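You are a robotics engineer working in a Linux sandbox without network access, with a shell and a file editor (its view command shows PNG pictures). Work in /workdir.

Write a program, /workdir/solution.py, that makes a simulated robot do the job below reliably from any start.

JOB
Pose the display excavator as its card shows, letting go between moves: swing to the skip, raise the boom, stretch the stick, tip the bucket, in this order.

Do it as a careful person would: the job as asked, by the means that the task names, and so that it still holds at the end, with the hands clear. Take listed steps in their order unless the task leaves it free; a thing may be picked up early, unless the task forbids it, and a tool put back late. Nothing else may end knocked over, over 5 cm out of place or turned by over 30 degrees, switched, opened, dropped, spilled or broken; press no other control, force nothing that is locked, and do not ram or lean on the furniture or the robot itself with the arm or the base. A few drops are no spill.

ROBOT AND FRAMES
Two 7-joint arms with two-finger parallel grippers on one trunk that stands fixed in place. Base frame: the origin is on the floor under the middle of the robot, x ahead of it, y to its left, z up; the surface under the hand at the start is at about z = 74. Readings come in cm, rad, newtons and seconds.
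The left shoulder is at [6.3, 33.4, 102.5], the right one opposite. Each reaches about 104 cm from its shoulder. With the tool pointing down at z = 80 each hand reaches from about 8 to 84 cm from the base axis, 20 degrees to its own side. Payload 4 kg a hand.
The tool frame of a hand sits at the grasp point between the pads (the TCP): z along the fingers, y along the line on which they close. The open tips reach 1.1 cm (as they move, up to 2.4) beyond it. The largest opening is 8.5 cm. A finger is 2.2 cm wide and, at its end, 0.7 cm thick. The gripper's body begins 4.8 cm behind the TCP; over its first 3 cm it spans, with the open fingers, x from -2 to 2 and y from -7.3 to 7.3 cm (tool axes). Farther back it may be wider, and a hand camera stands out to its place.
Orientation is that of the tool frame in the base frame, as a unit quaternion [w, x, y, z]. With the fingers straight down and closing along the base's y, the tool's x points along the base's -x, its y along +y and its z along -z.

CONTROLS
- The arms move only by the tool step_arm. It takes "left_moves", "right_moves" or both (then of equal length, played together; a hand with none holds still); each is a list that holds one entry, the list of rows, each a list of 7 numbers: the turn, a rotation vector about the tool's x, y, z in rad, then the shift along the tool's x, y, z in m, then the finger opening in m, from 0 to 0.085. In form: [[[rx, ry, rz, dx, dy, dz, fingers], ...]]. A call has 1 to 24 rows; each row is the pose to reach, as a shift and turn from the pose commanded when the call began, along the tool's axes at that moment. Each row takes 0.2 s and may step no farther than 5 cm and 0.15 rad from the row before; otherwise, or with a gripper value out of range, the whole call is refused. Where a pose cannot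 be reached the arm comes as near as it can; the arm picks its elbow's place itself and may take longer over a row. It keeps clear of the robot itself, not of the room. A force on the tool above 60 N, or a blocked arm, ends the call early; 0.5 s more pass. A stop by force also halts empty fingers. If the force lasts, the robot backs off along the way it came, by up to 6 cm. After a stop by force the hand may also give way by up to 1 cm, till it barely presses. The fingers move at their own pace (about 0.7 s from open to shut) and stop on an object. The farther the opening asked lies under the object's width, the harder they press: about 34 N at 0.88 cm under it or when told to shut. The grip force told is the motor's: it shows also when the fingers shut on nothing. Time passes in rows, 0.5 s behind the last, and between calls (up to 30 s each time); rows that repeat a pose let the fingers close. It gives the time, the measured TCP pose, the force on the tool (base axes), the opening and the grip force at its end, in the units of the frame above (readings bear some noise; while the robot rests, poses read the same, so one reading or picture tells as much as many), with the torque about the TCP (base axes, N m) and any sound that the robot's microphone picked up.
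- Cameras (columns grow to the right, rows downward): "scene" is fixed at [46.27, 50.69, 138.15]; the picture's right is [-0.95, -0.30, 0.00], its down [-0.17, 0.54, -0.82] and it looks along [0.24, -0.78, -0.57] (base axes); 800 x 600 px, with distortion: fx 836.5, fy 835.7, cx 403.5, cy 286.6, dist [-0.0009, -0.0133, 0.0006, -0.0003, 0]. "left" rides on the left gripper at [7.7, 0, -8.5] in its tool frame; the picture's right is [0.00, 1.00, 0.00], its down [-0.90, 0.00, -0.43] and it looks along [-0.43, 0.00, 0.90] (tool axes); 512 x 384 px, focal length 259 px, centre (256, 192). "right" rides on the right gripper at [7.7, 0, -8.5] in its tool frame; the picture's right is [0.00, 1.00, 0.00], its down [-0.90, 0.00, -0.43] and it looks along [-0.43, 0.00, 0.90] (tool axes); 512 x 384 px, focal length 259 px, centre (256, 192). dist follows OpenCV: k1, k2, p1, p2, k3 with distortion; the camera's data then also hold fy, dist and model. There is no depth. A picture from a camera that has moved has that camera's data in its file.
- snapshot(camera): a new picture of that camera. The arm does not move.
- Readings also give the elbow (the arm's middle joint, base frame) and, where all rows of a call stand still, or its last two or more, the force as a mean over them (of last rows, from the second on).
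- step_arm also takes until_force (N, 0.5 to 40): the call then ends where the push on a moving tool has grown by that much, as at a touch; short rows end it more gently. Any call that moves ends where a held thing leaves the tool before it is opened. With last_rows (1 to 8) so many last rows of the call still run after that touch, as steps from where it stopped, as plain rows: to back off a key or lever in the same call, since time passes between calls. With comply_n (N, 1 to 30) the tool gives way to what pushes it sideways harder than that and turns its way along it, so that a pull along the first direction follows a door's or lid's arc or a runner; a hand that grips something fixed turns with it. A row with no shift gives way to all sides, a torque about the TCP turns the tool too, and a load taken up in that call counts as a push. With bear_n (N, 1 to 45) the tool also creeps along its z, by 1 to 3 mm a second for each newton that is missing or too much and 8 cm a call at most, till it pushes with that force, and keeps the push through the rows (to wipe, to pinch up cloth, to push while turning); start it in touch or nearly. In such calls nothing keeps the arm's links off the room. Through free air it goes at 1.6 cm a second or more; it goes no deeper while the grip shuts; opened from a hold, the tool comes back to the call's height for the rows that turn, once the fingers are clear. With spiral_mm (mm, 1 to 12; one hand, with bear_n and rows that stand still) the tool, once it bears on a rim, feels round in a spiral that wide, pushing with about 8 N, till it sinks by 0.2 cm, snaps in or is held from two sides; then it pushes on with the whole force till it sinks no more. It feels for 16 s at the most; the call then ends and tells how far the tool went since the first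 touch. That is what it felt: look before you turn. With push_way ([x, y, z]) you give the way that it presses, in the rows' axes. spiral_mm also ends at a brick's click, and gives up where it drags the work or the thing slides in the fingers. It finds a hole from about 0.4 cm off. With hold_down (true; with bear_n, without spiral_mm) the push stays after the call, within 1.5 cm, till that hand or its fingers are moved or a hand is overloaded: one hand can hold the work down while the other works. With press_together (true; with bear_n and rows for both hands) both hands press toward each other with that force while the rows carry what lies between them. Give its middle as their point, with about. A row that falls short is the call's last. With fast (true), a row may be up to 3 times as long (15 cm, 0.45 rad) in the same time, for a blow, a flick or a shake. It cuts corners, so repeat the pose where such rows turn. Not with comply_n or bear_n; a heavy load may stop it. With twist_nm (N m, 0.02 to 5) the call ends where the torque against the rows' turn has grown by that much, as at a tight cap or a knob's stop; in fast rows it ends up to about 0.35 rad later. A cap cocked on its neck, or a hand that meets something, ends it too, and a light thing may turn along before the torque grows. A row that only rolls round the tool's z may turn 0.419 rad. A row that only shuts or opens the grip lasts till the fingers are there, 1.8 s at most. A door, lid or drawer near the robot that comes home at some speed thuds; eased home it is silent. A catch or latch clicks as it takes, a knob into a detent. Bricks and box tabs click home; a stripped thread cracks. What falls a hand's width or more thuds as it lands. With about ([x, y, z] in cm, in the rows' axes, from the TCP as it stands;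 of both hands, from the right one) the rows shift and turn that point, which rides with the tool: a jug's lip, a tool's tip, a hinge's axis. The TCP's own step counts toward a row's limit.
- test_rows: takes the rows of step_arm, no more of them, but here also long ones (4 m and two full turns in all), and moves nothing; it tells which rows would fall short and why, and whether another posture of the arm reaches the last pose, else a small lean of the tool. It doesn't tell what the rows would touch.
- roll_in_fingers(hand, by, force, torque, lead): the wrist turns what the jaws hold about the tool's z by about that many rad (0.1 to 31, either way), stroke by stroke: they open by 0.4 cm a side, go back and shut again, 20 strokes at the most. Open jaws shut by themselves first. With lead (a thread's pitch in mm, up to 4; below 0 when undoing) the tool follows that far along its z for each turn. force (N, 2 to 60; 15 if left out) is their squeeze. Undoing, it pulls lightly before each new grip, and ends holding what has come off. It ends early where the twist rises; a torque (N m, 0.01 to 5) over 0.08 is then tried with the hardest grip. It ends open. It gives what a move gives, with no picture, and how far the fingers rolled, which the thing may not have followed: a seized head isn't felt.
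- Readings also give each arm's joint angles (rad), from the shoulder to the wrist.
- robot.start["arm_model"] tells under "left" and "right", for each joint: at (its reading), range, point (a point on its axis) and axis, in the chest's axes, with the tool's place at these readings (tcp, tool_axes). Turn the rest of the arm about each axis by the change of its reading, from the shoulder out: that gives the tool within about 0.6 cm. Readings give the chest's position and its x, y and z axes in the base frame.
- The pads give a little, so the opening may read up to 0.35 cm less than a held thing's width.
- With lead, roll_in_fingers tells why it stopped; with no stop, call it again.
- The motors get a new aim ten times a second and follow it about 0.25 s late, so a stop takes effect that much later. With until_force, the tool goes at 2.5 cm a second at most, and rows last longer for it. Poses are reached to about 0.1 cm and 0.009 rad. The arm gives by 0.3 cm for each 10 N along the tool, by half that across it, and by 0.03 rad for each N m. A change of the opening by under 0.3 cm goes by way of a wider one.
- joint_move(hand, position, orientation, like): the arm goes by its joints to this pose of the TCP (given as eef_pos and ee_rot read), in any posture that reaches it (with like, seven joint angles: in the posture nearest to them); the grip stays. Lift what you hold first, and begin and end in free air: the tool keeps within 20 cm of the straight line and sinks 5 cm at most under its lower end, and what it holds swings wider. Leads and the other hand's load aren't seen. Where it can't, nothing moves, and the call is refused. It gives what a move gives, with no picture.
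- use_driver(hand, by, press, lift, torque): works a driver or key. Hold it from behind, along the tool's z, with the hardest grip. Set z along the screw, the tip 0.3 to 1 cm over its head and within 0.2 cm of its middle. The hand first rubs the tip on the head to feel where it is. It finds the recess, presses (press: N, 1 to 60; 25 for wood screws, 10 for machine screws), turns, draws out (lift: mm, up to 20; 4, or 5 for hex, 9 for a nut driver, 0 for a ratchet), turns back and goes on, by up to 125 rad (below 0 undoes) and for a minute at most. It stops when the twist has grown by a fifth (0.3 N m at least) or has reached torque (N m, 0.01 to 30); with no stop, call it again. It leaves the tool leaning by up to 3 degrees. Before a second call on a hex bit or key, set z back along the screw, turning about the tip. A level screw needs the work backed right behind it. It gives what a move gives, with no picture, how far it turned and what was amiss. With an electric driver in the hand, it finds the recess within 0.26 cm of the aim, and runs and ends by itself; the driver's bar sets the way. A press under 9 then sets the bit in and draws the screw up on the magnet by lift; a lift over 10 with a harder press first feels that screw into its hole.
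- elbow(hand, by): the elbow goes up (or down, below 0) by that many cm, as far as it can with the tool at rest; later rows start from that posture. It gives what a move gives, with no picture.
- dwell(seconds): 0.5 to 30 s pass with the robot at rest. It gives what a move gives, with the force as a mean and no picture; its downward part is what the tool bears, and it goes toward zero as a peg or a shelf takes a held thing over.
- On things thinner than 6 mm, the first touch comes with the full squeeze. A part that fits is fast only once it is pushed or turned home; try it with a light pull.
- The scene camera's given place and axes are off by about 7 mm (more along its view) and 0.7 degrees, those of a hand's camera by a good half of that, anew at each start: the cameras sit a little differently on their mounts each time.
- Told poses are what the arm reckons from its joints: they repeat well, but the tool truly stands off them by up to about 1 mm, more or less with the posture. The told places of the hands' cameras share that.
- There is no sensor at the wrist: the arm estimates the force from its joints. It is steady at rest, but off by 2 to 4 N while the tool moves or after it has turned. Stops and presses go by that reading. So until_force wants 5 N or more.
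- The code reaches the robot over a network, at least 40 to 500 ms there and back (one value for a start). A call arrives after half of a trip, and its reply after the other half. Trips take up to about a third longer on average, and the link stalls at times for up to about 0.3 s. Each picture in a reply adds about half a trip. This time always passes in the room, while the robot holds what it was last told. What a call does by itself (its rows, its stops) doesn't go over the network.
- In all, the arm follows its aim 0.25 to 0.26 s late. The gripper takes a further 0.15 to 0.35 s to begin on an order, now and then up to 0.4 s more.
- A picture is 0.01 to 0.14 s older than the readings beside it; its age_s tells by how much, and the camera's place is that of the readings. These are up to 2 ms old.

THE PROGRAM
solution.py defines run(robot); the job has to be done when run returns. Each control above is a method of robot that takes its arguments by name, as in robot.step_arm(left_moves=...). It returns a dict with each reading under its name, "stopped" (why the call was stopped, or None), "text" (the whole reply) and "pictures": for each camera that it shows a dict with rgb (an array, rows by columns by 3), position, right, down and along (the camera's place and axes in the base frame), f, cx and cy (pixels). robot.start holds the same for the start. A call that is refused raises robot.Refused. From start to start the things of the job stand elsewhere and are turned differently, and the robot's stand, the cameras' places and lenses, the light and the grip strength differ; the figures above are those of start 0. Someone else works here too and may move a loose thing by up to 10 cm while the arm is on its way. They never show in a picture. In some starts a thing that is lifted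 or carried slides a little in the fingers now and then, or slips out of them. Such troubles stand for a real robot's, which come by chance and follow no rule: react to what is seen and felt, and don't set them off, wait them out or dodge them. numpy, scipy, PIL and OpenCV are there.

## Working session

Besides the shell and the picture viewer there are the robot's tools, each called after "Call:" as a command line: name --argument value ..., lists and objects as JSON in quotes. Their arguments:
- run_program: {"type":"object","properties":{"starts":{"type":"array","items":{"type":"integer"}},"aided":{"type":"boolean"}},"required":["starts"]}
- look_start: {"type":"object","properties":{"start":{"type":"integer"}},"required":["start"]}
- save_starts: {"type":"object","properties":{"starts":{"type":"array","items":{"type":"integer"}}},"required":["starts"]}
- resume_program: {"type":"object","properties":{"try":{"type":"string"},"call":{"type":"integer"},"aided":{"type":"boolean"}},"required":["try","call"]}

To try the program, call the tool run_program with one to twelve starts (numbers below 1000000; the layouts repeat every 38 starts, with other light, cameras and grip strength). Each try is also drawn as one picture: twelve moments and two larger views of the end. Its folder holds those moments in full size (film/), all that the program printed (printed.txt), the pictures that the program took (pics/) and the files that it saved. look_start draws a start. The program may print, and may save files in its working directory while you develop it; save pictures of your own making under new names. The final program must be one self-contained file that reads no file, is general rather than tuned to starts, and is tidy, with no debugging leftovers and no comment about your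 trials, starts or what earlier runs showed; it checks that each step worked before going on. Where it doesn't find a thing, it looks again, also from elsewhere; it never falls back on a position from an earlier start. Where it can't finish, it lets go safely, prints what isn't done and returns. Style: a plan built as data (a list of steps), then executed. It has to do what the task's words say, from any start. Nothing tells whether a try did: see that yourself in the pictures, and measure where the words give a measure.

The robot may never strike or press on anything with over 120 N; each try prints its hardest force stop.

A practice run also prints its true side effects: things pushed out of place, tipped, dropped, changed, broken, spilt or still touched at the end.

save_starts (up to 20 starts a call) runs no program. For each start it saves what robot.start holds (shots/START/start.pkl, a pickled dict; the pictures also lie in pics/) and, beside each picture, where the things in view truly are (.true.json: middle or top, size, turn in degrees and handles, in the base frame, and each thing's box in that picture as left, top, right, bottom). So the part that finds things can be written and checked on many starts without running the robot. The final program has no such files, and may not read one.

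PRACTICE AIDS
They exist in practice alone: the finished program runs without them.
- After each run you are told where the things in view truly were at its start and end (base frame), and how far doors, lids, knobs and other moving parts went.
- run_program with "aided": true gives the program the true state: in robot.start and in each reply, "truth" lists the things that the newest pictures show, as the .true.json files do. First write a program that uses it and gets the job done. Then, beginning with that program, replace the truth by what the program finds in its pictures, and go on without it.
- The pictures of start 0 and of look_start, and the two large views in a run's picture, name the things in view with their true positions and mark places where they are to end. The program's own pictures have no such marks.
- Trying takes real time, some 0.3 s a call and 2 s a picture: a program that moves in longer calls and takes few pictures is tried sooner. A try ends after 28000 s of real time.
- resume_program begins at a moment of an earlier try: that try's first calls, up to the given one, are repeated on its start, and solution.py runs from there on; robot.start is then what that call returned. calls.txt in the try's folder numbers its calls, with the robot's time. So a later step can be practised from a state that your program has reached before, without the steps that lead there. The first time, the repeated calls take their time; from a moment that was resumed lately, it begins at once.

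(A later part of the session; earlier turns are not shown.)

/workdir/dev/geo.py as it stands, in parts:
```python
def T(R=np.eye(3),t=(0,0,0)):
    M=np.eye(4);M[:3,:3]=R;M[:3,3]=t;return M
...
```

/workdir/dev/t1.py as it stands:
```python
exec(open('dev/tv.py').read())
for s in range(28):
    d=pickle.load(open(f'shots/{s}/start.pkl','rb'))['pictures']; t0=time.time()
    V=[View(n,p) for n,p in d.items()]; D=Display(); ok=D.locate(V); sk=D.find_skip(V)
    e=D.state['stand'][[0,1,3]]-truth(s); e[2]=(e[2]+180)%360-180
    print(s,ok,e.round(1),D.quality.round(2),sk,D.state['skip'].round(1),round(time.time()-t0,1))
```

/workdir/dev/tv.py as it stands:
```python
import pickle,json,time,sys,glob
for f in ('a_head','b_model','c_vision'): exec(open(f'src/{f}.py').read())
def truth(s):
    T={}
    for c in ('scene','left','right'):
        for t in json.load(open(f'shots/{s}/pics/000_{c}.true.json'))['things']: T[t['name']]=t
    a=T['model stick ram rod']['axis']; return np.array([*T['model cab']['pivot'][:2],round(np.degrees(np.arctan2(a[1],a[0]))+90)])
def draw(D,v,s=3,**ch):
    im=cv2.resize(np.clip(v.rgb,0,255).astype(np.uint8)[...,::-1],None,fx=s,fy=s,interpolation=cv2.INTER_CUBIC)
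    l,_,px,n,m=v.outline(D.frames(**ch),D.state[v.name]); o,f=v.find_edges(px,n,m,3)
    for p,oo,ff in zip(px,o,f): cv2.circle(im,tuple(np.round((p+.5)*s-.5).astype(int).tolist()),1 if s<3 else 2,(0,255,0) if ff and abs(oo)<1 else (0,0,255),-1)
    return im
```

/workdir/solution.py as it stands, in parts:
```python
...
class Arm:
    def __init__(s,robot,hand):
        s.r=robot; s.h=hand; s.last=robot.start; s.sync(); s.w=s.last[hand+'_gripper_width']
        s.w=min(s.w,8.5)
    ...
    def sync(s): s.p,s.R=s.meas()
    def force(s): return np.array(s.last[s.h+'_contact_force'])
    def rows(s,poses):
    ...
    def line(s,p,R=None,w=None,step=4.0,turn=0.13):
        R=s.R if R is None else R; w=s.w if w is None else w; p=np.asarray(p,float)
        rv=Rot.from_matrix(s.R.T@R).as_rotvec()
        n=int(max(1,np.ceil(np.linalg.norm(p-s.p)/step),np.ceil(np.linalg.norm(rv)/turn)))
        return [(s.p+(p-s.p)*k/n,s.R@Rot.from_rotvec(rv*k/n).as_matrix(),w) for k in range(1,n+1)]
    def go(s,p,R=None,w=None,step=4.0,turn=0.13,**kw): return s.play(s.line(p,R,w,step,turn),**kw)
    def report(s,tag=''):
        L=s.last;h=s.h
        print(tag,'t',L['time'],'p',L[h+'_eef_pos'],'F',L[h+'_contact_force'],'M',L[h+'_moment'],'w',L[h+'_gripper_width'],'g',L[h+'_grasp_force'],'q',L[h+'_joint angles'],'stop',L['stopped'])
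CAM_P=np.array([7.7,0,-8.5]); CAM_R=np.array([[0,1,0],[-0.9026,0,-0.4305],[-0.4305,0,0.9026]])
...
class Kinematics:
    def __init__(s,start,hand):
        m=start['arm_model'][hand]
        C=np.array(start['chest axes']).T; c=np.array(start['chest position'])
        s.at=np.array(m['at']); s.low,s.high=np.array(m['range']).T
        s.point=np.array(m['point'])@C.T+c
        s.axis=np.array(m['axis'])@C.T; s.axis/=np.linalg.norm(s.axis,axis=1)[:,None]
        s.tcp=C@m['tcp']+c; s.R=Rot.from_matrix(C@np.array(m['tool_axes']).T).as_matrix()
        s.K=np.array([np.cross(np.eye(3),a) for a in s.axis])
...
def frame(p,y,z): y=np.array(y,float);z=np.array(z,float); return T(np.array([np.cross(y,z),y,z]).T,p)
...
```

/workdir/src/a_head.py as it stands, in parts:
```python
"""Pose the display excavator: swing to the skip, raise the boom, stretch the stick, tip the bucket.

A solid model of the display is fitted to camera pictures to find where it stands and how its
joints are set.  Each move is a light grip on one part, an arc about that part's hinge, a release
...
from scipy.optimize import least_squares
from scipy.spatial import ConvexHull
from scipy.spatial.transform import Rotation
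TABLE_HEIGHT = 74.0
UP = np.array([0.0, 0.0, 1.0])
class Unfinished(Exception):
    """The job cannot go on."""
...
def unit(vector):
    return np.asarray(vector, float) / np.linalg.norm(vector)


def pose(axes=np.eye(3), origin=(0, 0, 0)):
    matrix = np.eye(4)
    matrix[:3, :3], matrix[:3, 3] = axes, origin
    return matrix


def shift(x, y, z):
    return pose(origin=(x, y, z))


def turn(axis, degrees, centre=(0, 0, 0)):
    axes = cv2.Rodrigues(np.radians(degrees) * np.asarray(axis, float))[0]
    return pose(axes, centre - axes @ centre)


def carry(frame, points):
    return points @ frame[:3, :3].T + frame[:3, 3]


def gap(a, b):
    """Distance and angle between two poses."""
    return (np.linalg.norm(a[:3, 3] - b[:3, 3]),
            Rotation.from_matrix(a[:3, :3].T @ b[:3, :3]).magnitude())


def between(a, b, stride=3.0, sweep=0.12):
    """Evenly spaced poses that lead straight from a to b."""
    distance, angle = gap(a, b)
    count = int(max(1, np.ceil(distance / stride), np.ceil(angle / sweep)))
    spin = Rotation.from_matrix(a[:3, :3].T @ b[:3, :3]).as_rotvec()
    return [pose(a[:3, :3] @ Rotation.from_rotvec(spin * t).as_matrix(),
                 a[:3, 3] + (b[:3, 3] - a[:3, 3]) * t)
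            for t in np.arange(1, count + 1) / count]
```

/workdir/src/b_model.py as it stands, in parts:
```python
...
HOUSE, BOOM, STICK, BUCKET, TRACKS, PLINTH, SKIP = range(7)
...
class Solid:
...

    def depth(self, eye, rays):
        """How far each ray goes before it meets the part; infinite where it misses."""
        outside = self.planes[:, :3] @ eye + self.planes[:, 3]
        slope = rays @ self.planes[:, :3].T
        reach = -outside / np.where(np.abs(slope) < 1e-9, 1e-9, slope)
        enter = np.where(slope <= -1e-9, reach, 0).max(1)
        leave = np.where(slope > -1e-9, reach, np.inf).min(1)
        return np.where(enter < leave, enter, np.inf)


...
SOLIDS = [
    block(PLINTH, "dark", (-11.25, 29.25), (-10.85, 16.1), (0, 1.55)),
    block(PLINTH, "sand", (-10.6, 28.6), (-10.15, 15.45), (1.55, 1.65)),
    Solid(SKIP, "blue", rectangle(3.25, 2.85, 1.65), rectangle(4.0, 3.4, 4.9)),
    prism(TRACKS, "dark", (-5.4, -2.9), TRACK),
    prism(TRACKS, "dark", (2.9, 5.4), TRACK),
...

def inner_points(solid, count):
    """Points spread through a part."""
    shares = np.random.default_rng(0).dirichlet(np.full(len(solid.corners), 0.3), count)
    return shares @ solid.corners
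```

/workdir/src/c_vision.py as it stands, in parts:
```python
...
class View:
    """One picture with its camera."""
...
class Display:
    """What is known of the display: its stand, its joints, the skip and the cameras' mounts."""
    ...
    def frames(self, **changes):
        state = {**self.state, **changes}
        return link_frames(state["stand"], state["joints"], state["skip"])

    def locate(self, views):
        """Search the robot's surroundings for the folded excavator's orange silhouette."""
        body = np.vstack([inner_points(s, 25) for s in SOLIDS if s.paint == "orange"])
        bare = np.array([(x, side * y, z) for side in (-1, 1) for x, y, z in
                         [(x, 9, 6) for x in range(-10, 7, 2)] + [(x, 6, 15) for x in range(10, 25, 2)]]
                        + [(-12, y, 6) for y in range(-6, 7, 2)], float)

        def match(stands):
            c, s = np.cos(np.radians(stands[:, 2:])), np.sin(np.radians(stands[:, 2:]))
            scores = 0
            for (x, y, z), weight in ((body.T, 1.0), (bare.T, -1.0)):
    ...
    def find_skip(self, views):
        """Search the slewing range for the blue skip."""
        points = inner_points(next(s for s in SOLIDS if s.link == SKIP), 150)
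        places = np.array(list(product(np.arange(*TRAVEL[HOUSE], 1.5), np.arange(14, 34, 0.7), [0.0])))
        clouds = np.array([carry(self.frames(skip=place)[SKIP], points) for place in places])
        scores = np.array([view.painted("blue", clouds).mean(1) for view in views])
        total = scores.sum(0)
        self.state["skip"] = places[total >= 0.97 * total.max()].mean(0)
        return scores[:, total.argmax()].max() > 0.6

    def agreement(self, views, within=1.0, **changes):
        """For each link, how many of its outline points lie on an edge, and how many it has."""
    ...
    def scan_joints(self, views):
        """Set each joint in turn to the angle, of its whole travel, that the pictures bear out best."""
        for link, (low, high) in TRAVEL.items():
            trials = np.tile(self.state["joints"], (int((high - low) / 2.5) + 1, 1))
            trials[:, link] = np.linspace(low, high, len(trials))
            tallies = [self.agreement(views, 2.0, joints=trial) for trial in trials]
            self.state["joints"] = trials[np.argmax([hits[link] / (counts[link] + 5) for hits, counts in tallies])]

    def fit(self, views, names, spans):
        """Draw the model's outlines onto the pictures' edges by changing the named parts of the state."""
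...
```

```bash
cd /workdir; python - <<'E'
s=open('src/b_model.py').read()
i=s.index('def inner_points')
s=s[:i].rstrip()+'\n\n\n'
s=s.replace('''
    def depth(self''','''        inward = self.corners.mean(0) - self.edge_points
        self.inner_points = self.edge_points + 0.4 * inward / np.linalg.norm(inward, axis=1, keepdims=True)

    def depth(self''')
open('src/b_model.py','w').write(s)
s=open('src/c_vision.py').read()
s=s.replace('np.vstack([inner_points(s, 25) for s in SOLIDS if s.paint == "orange"])','np.vstack([s.inner_points[::2 if s.link != HOUSE else 4] for s in SOLIDS if s.paint == "orange"])')
s=s.replace('inner_points(next(s for s in SOLIDS if s.link == SKIP), 150)','next(s for s in SOLIDS if s.link == SKIP).inner_points')
open('src/c_vision.py','w').write(s)
s=open('dev/tv.py').read()
s=s.replace("T['model stick ram rod']['axis']","(T.get('model stick ram rod') or T['model boom'])['axis']")
open('dev/tv.py','w').write(s)
E
python dev/t1.py
cat > dev/t2.py <<'E'
exec(open('dev/tv.py').read())
P=pickle.load(open('runs/004_start0/views.pkl','rb'))
V=[View('right',P[i]) for i in (12,2,3,9)]
D=Display(); t0=time.time(); print(D.locate(V),D.find_skip(V),D.state)
D.fit(V,['stand','skip','right'],(12,8,6,4,3,2)); D.fit(V,['stand','skip','right','joints'],(3,2,2)); print({k:v.round(3) for k,v in D.state.items()},time.time()-t0); print(D.agreement(V))
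D.scan_joints(V[2:3]); print(D.state['joints'],time.time()-t0)
ims=[draw(D,v,2) for v in V]; cv2.imwrite('dev/s.png',np.vstack([np.hstack(ims[:2]),np.hstack(ims[2:])]))
E
python dev/t2.py
```

```text
0 True [ 1.6  0.6 -1. ] [0.87 0.35 0.11] True [51.  24.5  0. ] 1.9
1 True [ 1.  -1.7 -0.5] [0.62 0.   0.04] True [53.2 23.1  0. ] 1.8
2 True [-0.5 -0.2 -1.5] [0.47 0.71 0.75] True [51.8 24.1  0. ] 1.9
3 True [  -2.8  -14.9 -148. ] [0.71 0.   0.03] False [29.2 23.8  0. ] 1.5
4 True [-1.1  0.1  0. ] [0.71 0.55 0.15] True [50. 24.  0.] 1.5
5 True [-0.8  0.4 -0.5] [0.92 0.12 0.07] True [51.  24.5  0. ] 1.6
6 True [-1.1 -1.5 -1. ] [0.9  0.07 0.06] True [51.  23.8  0. ] 1.6
7 True [ 0.1 -0.2 -0.5] [0.79 0.45 0.38] True [52.5 23.1  0. ] 1.6
8 True [0.1 0.9 1. ] [0.89 0.23 0.13] True [49.5 24.5  0. ] 1.5
9 True [ 0.   7.6 -1. ] [0.63 0.   0.1 ] True [45.8 26.6  0. ] 1.4
10 True [-0.6  0.4 -3. ] [0.59 0.   0.29] True [51.8 23.8  0. ] 1.6
11 True [ 0.4 -0.7 -3. ] [0.45 0.03 0.52] True [53.6 23.4  0. ] 2.0
12 False [ 0.4 -1.2 -0.5] [0.45 0.37 0.18] True [55.5 21.7  0. ] 1.8
13 False [-3.8  0.6  9. ] [0.2  0.22 0.11] True [49.  26.4  0. ] 1.7
14 True [ 0.4 -0.3  0. ] [0.39 0.66 0.53] True [50.2 23.8  0. ] 1.7
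15 True [-0.4 -0.4 -1. ] [0.71 0.16 0.5 ] False [54.  23.8  0. ] 1.8
16 True [-0.6  0.1 -0.5] [0.64 0.31 0.05] True [51.8 24.1  0. ] 1.8
17 True [-0.1  0.2  0. ] [0.95 0.3  0.13] True [51.  24.5  0. ] 1.9
18 False [-5.2  2.  15. ] [0.31 0.46 0.15] True [45.  27.6  0. ] 1.8
19 False [ 0.2 -0.3  0.5] [0.3  0.49 0.36] True [50.  24.3  0. ] 1.9
20 True [-0.1 -0.3  1. ] [0.78 0.49 0.09] True [49.5 23.8  0. ] 1.9
21 True [-0.5 -0.8  1. ] [0.89 0.43 0.06] True [49.5 24.5  0. ] 2.0
22 True [ 0.3  0.8 -0.5] [0.72 0.   0.27] True [49.5 24.5  0. ] 1.8
23 True [ 0.5  0.4 -1. ] [0.75 0.   0.26] True [50.5 23.8  0. ] 1.9
24 True [ 0.1 -0.6 -0. ] [0.72 0.1  0.21] False [51.8 23.1  0. ] 2.0
25 True [-0.1  0.2  0.5] [0.55 0.51 0.54] True [49.5 24.1  0. ] 1.7
26 False [-0.2  0.3 -7. ] [0.43 0.   0.34] True [54.8 24.8  0. ] 2.0
27 True [-0.7 -0.5  0.5] [0.85 0.   0.56] True [49.5 25.5  0. ] 1.6
True True {'stand': array([ 65.87, -10.63,  74.  , 243.04]), 'joints': array([0., 0., 0., 0.]), 'skip': array([51. , 23.8,  0. ]), 'left': array([0., 0., 0., 0., 0., 0.]), 'right': array([0., 0., 0., 0., 0., 0.])}
{'stand': array([ 65.551, -10.28 ,  73.989, 243.848]), 'joints': array([ 0.126, -0.61 , -0.435,  1.45 ]), 'skip': array([50.176, 23.887, -0.112]), 'left': array([0., 0., 0., 0., 0., 0.]), 'right': array([ 0.258, -0.541,  0.272, -0.004, -0.003, -0.01 ])} 3.842020273208618
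(array([ 336.,  191.,  115.,  117.,  207., 1757.,  186.]), array([ 624.,  379.,  181.,  178.,  325., 1848.,  208.]))
[ 0.   0.   2.5 10. ] 5.275067329406738
```

View /workdir/dev/s.png

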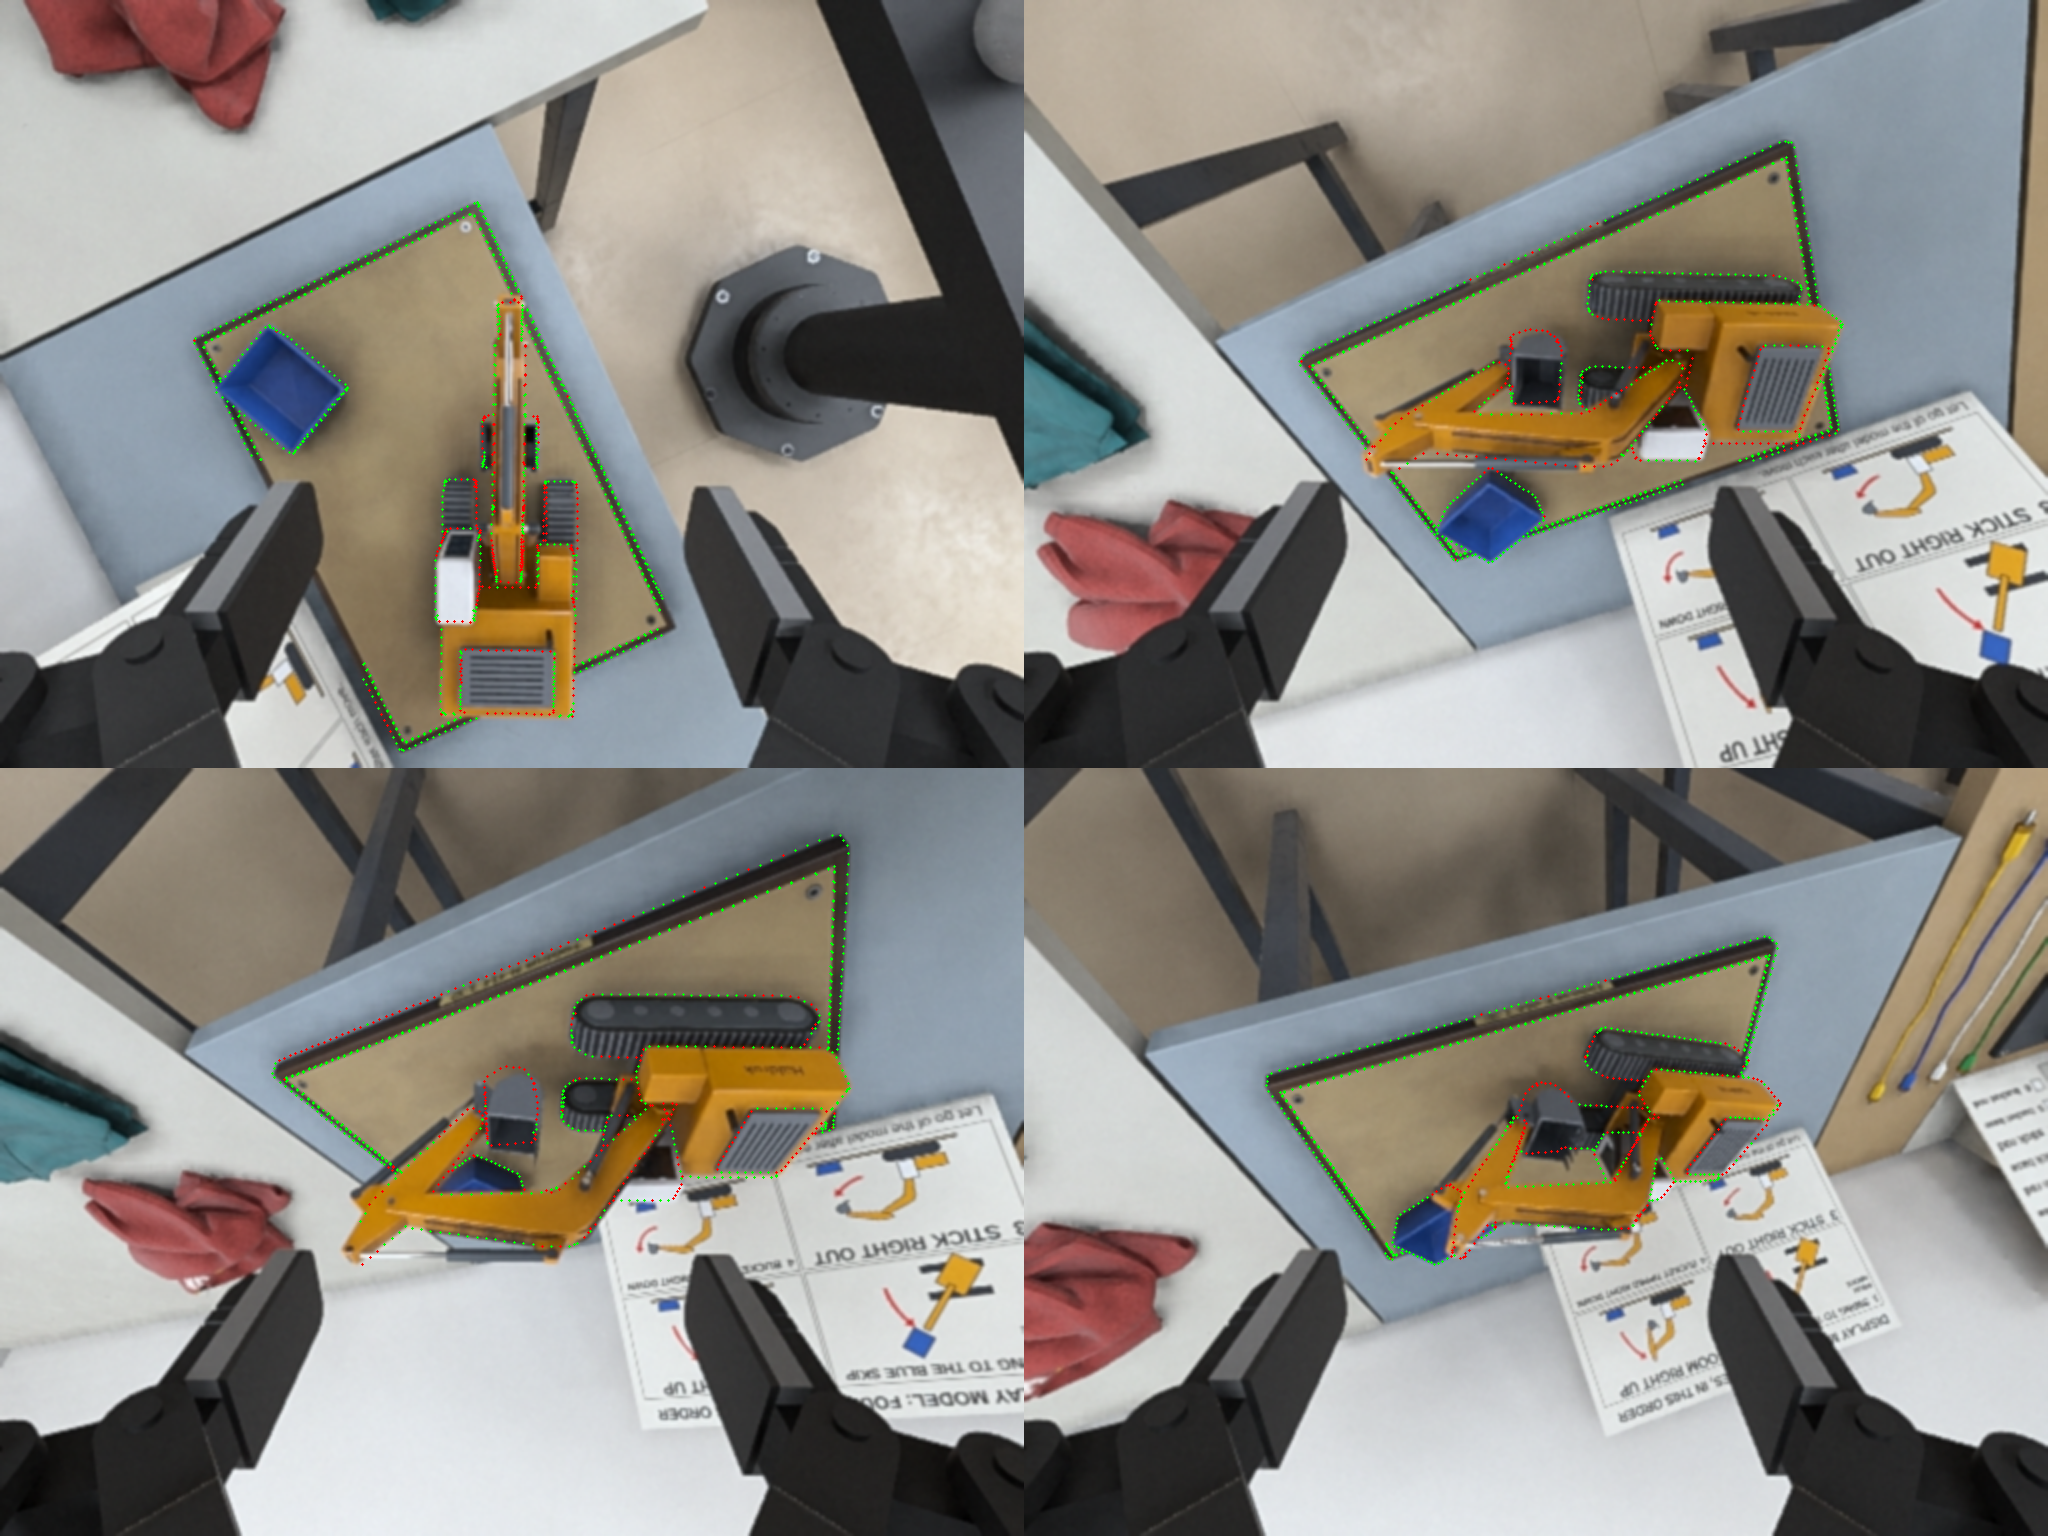

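```bash
cd /workdir; sed -i 's/from scipy.spatial import ConvexHull/from scipy.spatial import ConvexHull, cKDTree/' src/a_head.py
cat > src/d_arm.py <<'E'
# ---------------------------------------------------------------- the arms

FULL_OPENING = 8.5
CAMERA = pose(Rotation.from_matrix([[0, -0.9, -0.43], [1, 0, 0], [0, -0.43, 0.9]]).as_matrix(),
              (7.7, 0, -8.5))

# Balls that enclose the hand, as x, y, z and radius in the tool frame.
HAND_BALLS = np.array([(0, 4.6, 0, 2.0), (0, -4.6, 0, 2.0), (0, 4.6, -4.5, 3.2), (0, -4.6, -4.5, 3.2),
                       (0, 0, -9, 4.5), (7.7, 0, -8.5, 2.8), (5, 0, -15, 4.5), (-5, 0, -10, 2.8),
                       (0, 0, -16, 4.8), (0, 0, -23, 4.8)])
LINK_RADIUS = 6.0


class Arm:
    """One arm: its kinematics, its readings and its elementary moves."""

    def __init__(self, robot, hand):
        self.robot, self.hand = robot, hand
        model = robot.start["arm_model"][hand]
        chest = pose(np.array(robot.start["chest axes"]).T, robot.start["chest position"])
        self.zero = np.array(model["at"])
        self.low, self.high = np.array(model["range"]).T
        self.points = carry(chest, np.array(model["point"]))
        self.axes = np.array([unit(chest[:3, :3] @ axis) for axis in model["axis"]])
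        self.tool = chest @ pose(np.array(model["tool_axes"]).T, model["tcp"])
        self.shoulder = self.points[1]
        self.reading = robot.start
        self.aim, self.opening = self.measured(), FULL_OPENING
        self.parked = False

    def read(self, name):
        return np.array(self.reading[f"{self.hand}_{name}"])

    def measured(self):
        return pose(Rotation.from_quat(np.roll(self.read("ee_rot"), -1)).as_matrix(), self.read("eef_pos"))

    def posture(self):
        return self.read("joint angles")

    def forward(self, postures):
        """Tool poses, joint points and joint axes for an array of postures."""
        moved = np.tile(np.eye(4), (len(postures), 1, 1))
        points, axes = [], []
        for point, axis, angle in zip(self.points, self.axes, (postures - self.zero).T):
            points.append(moved[:, :3, :3] @ point + moved[:, :3, 3])
            axes.append(moved[:, :3, :3] @ axis)
            cross, angle = np.cross(np.eye(3), axis), angle[:, None, None]
            moved[:, :3, :3] @= np.eye(3) + np.sin(angle) * cross + (1 - np.cos(angle)) * (cross @ cross)
            moved[:, :3, 3] = points[-1] - moved[:, :3, :3] @ point
        return moved @ self.tool, np.stack(points, 1), np.stack(axes, 1)

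    def solve(self, postures, goal, rounds):
        """Postures near the given ones that put the tool at the goal, and which of them do."""
        for _ in range(rounds):
            tools, points, axes = self.forward(postures)
            spin = Rotation.from_matrix(goal[:3, :3] @ tools[:, :3, :3].transpose(0, 2, 1)).as_rotvec()
            error = np.c_[(goal[:3, 3] - tools[:, :3, 3]) / 30, spin]
            rates = np.concatenate([np.cross(axes, tools[:, None, :3, 3] - points) / 30, axes], 2)
            change = (rates @ np.linalg.solve(rates.transpose(0, 2, 1) @ rates + 2e-3 * np.eye(6),
                                              error[..., None]))[..., 0]
            postures = postures + change / np.maximum(1, 2 * np.abs(change).max(1, keepdims=True))
        return postures, np.linalg.norm(error, axis=1) < 0.004

    def slack(self, postures):
        """The least distance of any joint from its limit."""
        return np.minimum(postures - self.low, self.high - postures).min(-1)

    def balls(self, postures):
        """Centres and radii of balls round the base, the upper arm, the forearm and the hand."""
        tools, points, _ = self.forward(postures)
        links = [points[:, a] + t * (points[:, b] - points[:, a])
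                 for a, b in ((0, 1), (1, 3), (3, 5)) for t in (0.2, 0.4, 0.6, 0.8, 1.0)]
        hand = HAND_BALLS[:, :3] @ tools[:, :3, :3].transpose(0, 2, 1) + tools[:, None, :3, 3]
        return (np.concatenate([np.stack(links, 1), hand], 1),
                np.r_[np.full(len(links), LINK_RADIUS), HAND_BALLS[:, 3]])

    def rows(self, poses):
        local = [np.linalg.inv(self.aim) @ p for p in poses]
        return [[[*Rotation.from_matrix(p[:3, :3]).as_rotvec().tolist(), *(p[:3, 3] / 100).tolist(),
                  self.opening / 100] for p in local]]

    def follow(self, poses, **limits):
        """Lead the tool through poses; whether it got to the last."""
        self.parked = False
        for first in range(0, len(poses), 24):
            part = poses[first:first + 24]
            self.reading = self.robot.step_arm(**{f"{self.hand}_moves": self.rows(part)}, **limits)
            self.aim = part[-1]
            distance, angle = gap(self.aim, self.measured())
            if self.reading["stopped"] or distance > 0.8 or angle > 0.08:
                self.aim = self.measured()
                return False
        return True

    def slide(self, goal, force=10):
        """Go straight to a pose, stopping at a touch."""
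        return self.follow(between(self.aim, goal, stride=0.5), until_force=force)

    def set_fingers(self, opening):
        self.opening = float(np.clip(opening, 0, FULL_OPENING))
        self.follow([self.aim] * 4)

    def can_follow(self, poses):
        reply = self.robot.test_rows(**{f"{self.hand}_moves": self.rows(poses)})
        print("TEST", {k: v for k, v in reply.items() if k not in ("truth", "pictures") and not k.startswith(("left_", "right_"))})
        return "short" not in reply["text"] or "no row" in reply["text"].lower()

    def travel(self, route):
        """Go by the joints through postures, in legs short enough to keep to the planned line."""
        self.parked = False
        for goal in route:
            start = self.posture()
            legs = int(np.ceil(np.abs((goal - start) * (1, 1, 1, 1, 0.7, 0.7, 0.4)).max() / 0.7))
            for posture in np.linspace(start, goal, legs + 1)[1:]:
                tool = self.forward(posture[None])[0][0]
                try:
                    self.reading = self.robot.joint_move(
                        hand=self.hand, position=tool[:3, 3].tolist(), like=posture.tolist(),
                        orientation=np.roll(Rotation.from_matrix(tool[:3, :3]).as_quat(), 1).tolist())
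                except self.robot.Refused as e:
                    print("REFUSED", e)
                    return False
                self.aim = self.measured()
                print("  leg", self.hand, self.reading["time"], np.round(gap(tool, self.aim), 3), (self.posture() - posture).round(2), self.reading["stopped"])
                if self.reading["stopped"] or np.abs(self.posture() - posture).max() > 0.3:
                    return False
        return True

    def picture(self):
        return View(self.hand, self.robot.snapshot(camera=self.hand)["pictures"][self.hand])


class Planner:
    """Chooses a hand and a posture for a tool path, and brings the hand there clear of the room."""

    def __init__(self, robot):
        self.arms = [Arm(robot, "left"), Arm(robot, "right")]
        self.random = np.random.default_rng(0)
        self.frames = None

    def other(self, arm):
        return self.arms[1 - self.arms.index(arm)]

    def room_clearance(self, arm, postures):
        """Distance from the tables' loads, the cards and wall behind the plinth, and the arm itself."""
        centres, radii = arm.balls(postures)
        hand = slice(-len(HAND_BALLS), None)
        height = centres[..., 2] - TABLE_HEIGHT
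        own = (np.linalg.norm(centres[:, hand, None] - centres[:, None, :9], axis=-1)
               - radii[hand, None] - radii[:9])
        if self.frames is None:
            room = height - 20
        else:
            back = carry(np.linalg.inv(self.frames[PLINTH]), centres)[..., 1]
            room = np.minimum.reduce([height - 5, 32 - back, np.maximum(17 - back, height - 26)])
        return np.minimum.reduce([(room - radii)[:, 5:].min(1), own.min((1, 2)),
                                  (centres[:, hand, 0] - radii[hand] - arm.shoulder[0]).min(1)])

    def free_clearance(self, arm, postures):
        """As room_clearance, but also from the excavator and the other arm."""
        centres, radii = arm.balls(postures)
        others, other_radii = self.other(arm).balls(self.other(arm).posture()[None])
        clear = cKDTree(others[0]).query(centres)[0] - other_radii.max() - 2
        if self.frames is not None:
            parts = np.vstack([carry(self.frames[s.link], s.edge_points[::3]) for s in SOLIDS if s.link != PLINTH])
            clear = np.minimum(clear, cKDTree(parts).query(centres, distance_upper_bound=25)[0] - 2)
        return np.minimum((clear - radii).min(1), self.room_clearance(arm, postures))

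    def postures(self, arm, path):
        """The best few postures from which the arm can follow a tool path, each with its cost."""
        if np.linalg.norm(path[0][:3, 3] - arm.shoulder) > 100:
            return []
        seeds = np.vstack([arm.posture() + self.random.normal(0, 0.4, (40, 7)),
                           self.random.uniform(arm.low, arm.high, (260, 7))])
        starts, solved = arm.solve(seeds, path[0], 30)
        starts = (starts + np.pi) % (2 * np.pi) - np.pi
        starts = starts[solved & (arm.slack(starts) > 0.05)]
        if not len(starts):
            return []
        now, slack, clear = starts, np.inf, np.inf
        for tool in path:
            now, solved = arm.solve(now, tool, 7)
            slack = np.minimum(slack, np.where(solved, arm.slack(now), -1))
            clear = np.minimum(clear, self.room_clearance(arm, now))
        low_elbow = np.maximum(0, arm.shoulder[2] + 12 - arm.forward(starts)[1][:, 3, 2])
        costs = (12 * np.maximum(0, 0.3 - slack) + 0.2 * np.maximum(0, 6 - clear) + 0.06 * low_elbow
                 + 0.15 * np.abs(starts - arm.posture()).sum(1))
        return [(costs[i], starts[i], slack[i], clear[i]) for i in np.argsort(costs) if slack[i] > 0.02 and clear[i] > 0][:3]

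    def route(self, arm, goal):
        """Postures that lead to the goal through free air, or None."""
        start = arm.posture()
        at_ends = self.free_clearance(arm, np.array([start, goal]))
        if at_ends[1] < 0:
            return None
        shares = np.linspace(0, 1, 16)[:, None, None]
        needed = np.minimum(4.0, at_ends[:, None, None] - 0.3 + 5 * shares[..., 0])
        for spread, count in ((0.0, 1), (0.25, 120), (0.5, 200), (0.9, 300)):
            vias = np.clip((start + goal) / 2 + self.random.normal(0, spread, (count, 7)),
                           arm.low + 0.1, arm.high - 0.1)
            for end, least in zip((start, goal), needed):
                if len(vias):
                    clear = self.free_clearance(arm, (end + shares * (vias - end)).reshape(-1, 7))
                    vias = vias[(clear.reshape(len(shares), -1) >= least).all(0)]
            if len(vias):
                lengths = np.linalg.norm(vias - start, axis=1) + np.linalg.norm(vias - goal, axis=1)
                return [vias[lengths.argmin()], goal] if spread else [goal]
        return None

    def park(self, arm):
        """Draw a hand back to its own side, pointing down."""
        if arm.parked:
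            return True
        place = shift(arm.shoulder[0] + 22, arm.shoulder[1] + np.copysign(22, arm.shoulder[1]), TABLE_HEIGHT + 36)
        options = [option for yaw in range(0, 360, 90)
                   for option in self.postures(arm, [place @ turn(UP, yaw) @ turn((0, 1, 0), 180)])]
        for _, posture, *_ in sorted(options, key=lambda option: option[0]):
            route = self.route(arm, posture)
            if route and arm.travel(route):
                arm.parked = True
                break
        return arm.parked

    def reach(self, choices, arms=None):
        """Bring a hand to the first pose of one of the (penalty, path, tag) choices.
        Gives the arm and the tag, or None."""
        options = [(cost + penalty + 1.5 * arm.parked, arm, posture, path, tag, extra, penalty)
                   for arm in arms or self.arms for penalty, path, tag in choices
                   for cost, posture, *extra in self.postures(arm, path)]
        for cost, arm, posture, path, tag, extra, penalty in sorted(options, key=lambda option: option[0])[:20]:
            route = self.park(self.other(arm)) and self.route(arm, posture)
            print(" option", arm.hand, round(cost, 2), penalty, posture.round(2), np.round(extra, 2), route and len(route))
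            if route and arm.travel(route) and (len(path) == 1 or arm.can_follow(path)):
                return arm, tag
        return None


E
cat > src/e_job.py <<'E'
# ---------------------------------------------------------------- the plan

@dataclass(frozen=True)
class Grip:
    """Where the fingers take a part, in the folded pose."""
    link: int
    point: tuple
    approach: tuple
    closing: tuple
    leans: tuple
    short: float
    width: float
    opening: float

    def tools(self):
        """The tool poses that make this grip, each with a penalty for its lean."""
        for lean, side in product(self.leans, (1, -1)):
            y, z = side * unit(self.closing), unit(self.approach)
            tool = (shift(*self.point) @ turn(unit(self.closing), lean)
                    @ pose(np.column_stack([np.cross(y, z), y, z])) @ shift(0, 0, -self.short))
            yield 0.02 * abs(lean - self.leans[0]), tool


@dataclass(frozen=True)
class Step:
    """One pose of the card: a joint, its goal, and how far the hand goes on to seat it there."""
    name: str
    joint: int
    grip: Grip
    goal: float
    overrun: float
    tolerance: float


def make_plan(skip_bearing):
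    boom = Grip(BOOM, (14.5, 0, 15.3), approach=(0, 0, -1), closing=(0, -1, 0),
                leans=(10, 0, 20, -10), short=1.0, width=1.8, opening=4.5)
    stick = Grip(STICK, (16.7, 0, 10.5), approach=(0, 1, 0), closing=(-0.815, 0, 0.58),
                 leans=(0, 12, 24, -12), short=1.0, width=3.3, opening=4.5)
    bucket = Grip(BUCKET, (12.05, -2.0, 7.5), approach=(0, 1, 0), closing=(0.1, 0, 0.995),
                  leans=(0, 10, 20, -10, -20), short=0.6, width=3.75, opening=5.4)
    return [
        Step("swing to the skip", HOUSE, boom, skip_bearing, overrun=0.4, tolerance=2.5),
        Step("raise the boom", BOOM, boom, TRAVEL[BOOM][1], overrun=2.5, tolerance=1.8),
        Step("stretch the stick", STICK, stick, TRAVEL[STICK][1], overrun=3.5, tolerance=3.0),
        Step("tip the bucket", BUCKET, bucket, TRAVEL[BUCKET][1], overrun=4.0, tolerance=4.5),
    ]


# ---------------------------------------------------------------- doing it

STANDOFF = 10.0
SQUEEZE = 0.4


class Job:
    def __init__(self, robot):
        self.robot = robot
        self.planner = Planner(robot)
        self.display = Display()
        self.engaged = None

    def look(self, target, bearings, rises, distance, rolls=(0, 180), arms=None):
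        """A hand's picture of a point, from one of the given directions; None if out of reach."""
        choices = []
        for (i, bearing), (j, rise), roll in product(enumerate(bearings), enumerate(rises), rolls):
            camera = (shift(*target) @ turn(UP, bearing + 90) @ turn((1, 0, 0), -90 - rise)
                      @ turn(UP, roll) @ shift(0, 0.08 * distance, -distance))
            choices.append((0.4 * (i + j), [camera @ np.linalg.inv(CAMERA)], None))
        reached = self.planner.reach(choices, arms)
        if not reached:
            return None
        self.robot.dwell(seconds=0.5)
        return reached[0].picture()

    def look_at_display(self, bearings, rises, **options):
        """Look from bearings that are counted from the boom's heading."""
        house = self.display.frames()[HOUSE]
        heading = np.degrees(np.arctan2(house[1, 0], house[0, 0]))
        target = carry(house, np.array([10.0, 0, 9 + self.display.state["joints"][BOOM] / 6]))
        return self.look(target, [heading + b for b in bearings], rises, **{"distance": 31, **options})

    def survey(self):
        display = self.display
        tr = {t["name"]: t for t in self.robot.start["truth"]}
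        a = (tr.get("model stick ram rod") or tr["model boom"])["axis"]
        display.state["stand"] = np.array([*tr["model cab"]["pivot"][:2], 74, round(np.degrees(np.arctan2(a[1], a[0])) + 90)])
        display.state["skip"] = np.array([50.0, 24, 0])
        self.planner.frames = display.frames()
        self.look_at_display((-90, -60, -120), (70, 60), distance=38, rolls=(0, 90, 180, 270))
        self.look_at_display((-90, -70, -110), (35, 45, 25))
        self.look_at_display((-130, -150, -50), (50, 40), rolls=(90, 270))

    def inspect(self):
        self.look_at_display((-90, -105, -75), (30, 40, 20))
        tr = {t["name"]: t for t in self.robot.snapshot(camera="scene")["truth"]}
        for link, (n, z, s) in enumerate([("cab", 0, 1), ("boom", 0, 1), ("stick", 45, 1), ("bucket", 70, -1)]):
            if "model " + n in tr:
                self.display.state["joints"][link] = z + s * tr["model " + n]["now"]
        print("JOINTS", self.display.state["joints"])
        self.planner.frames = self.display.frames()

    def arc(self, step, tool, stride):
        """Tool poses that carry the gripped part from where it is to just past its goal."""
        joints = self.display.state["joints"]
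        end = step.goal + np.copysign(step.overrun, step.goal - joints[step.joint])
        angles = np.linspace(joints[step.joint], end, 2 + int(abs(end - joints[step.joint]) / stride))
        settings = np.tile(joints, (len(angles), 1))
        settings[:, step.joint] = angles
        return [self.display.frames(joints=setting)[step.grip.link] @ tool for setting in settings]

    def take_hold(self, arm, grip):
        """Close lightly on a part; whether the fingers found it, at its own width."""
        for squeeze in (SQUEEZE, 2 * SQUEEZE):
            arm.set_fingers(grip.width - squeeze)
            if arm.read("grasp_force") > 6:
                return abs(arm.read("gripper_width") - grip.width) < 0.5
        return False

    def let_go(self):
        """Open the fingers and draw the hand straight back from the part."""
        if self.engaged:
            arm, grip = self.engaged
            arm.set_fingers(grip.opening)
            clear = arm.aim @ shift(0, 0, -STANDOFF)
            arm.slide(clear)
            if gap(arm.measured(), clear)[0] > STANDOFF / 2:
                raise Unfinished("the hand cannot draw back from the model")
            arm.set_fingers(FULL_OPENING)
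            self.engaged = None

    def move(self, step):
        """Grip the step's part, turn it about its hinge and let go."""
        choices = []
        for penalty, tool in step.grip.tools():
            arc = self.arc(step, tool, stride=12)
            back = shift(0, 0, -STANDOFF)
            choices.append((penalty, [arc[0] @ back, *arc, arc[-1] @ back], tool))
        reached = self.planner.reach(choices)
        if not reached:
            raise Unfinished(f"no hand can reach the part to {step.name}")
        arm, tool = reached
        arc = self.arc(step, tool, stride=2)
        self.engaged = arm, step.grip
        arm.set_fingers(step.grip.opening)
        def rep(tag): print("   ", tag, arm.reading["time"], "F", arm.read("contact_force"), "w", arm.read("gripper_width"), "g", arm.read("grasp_force"), "gap", np.round(gap(arm.aim, arm.measured()), 3), "q", arm.posture(), arm.reading["stopped"], [t["now"] for n in ("cab", "boom", "stick", "bucket") for t in arm.reading.get("truth", []) if t["name"] == "model " + n])
        if arm.slide(arc[0], force=8):
            rep("in")
            if self.take_hold(arm, step.grip):
                rep("held")
                arm.follow(arc[1:], until_force=18)
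        rep("end")
        self.let_go()
        rep("out")


def run(robot):
    job = Job(robot)
    job.survey()
    for step in make_plan(job.display.state["skip"][0]):
        print("STEP", step.name)
        job.move(step)
        job.display.state["joints"][step.joint] = step.goal
        job.planner.frames = job.display.frames()
        job.inspect()
E
cat src/[a-e]_*.py > solution.py
cat > dev/t3.py <<'E'
exec(open('dev/tv.py').read())
for f in ('d_arm','e_job'): exec(open(f'src/{f}.py').read())
for st in make_plan(50):
    for pen,t in list(st.grip.tools())[2:3]: print(st.name,pen,t.round(2).tolist())
print(CAMERA.round(2))
E
python dev/t3.py
```

```text
swing to the skip 0.2 [[1.0, 0.0, 0.0, 14.5], [0.0, -1.0, 0.0, 0.0], [0.0, 0.0, -1.0, 16.3], [0.0, 0.0, 0.0, 1.0]]
raise the boom 0.2 [[1.0, 0.0, 0.0, 14.5], [0.0, -1.0, 0.0, 0.0], [0.0, 0.0, -1.0, 16.3], [0.0, 0.0, 0.0, 1.0]]
stretch the stick 0.24 [[-0.57, -0.81, -0.12, 16.82], [-0.21, 0.0, 0.98, -0.98], [-0.8, 0.58, -0.17, 10.67], [0.0, 0.0, 0.0, 1.0]]
tip the bucket 0.2 [[-0.98, 0.1, -0.17, 12.15], [-0.17, 0.0, 0.98, -2.59], [0.1, 0.99, 0.02, 7.49], [0.0, 0.0, 0.0, 1.0]]
[[ 0.   -0.9  -0.43  7.7 ]
 [ 1.    0.    0.    0.  ]
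 [ 0.   -0.43  0.9  -8.5 ]
 [ 0.    0.    0.    1.  ]]
```

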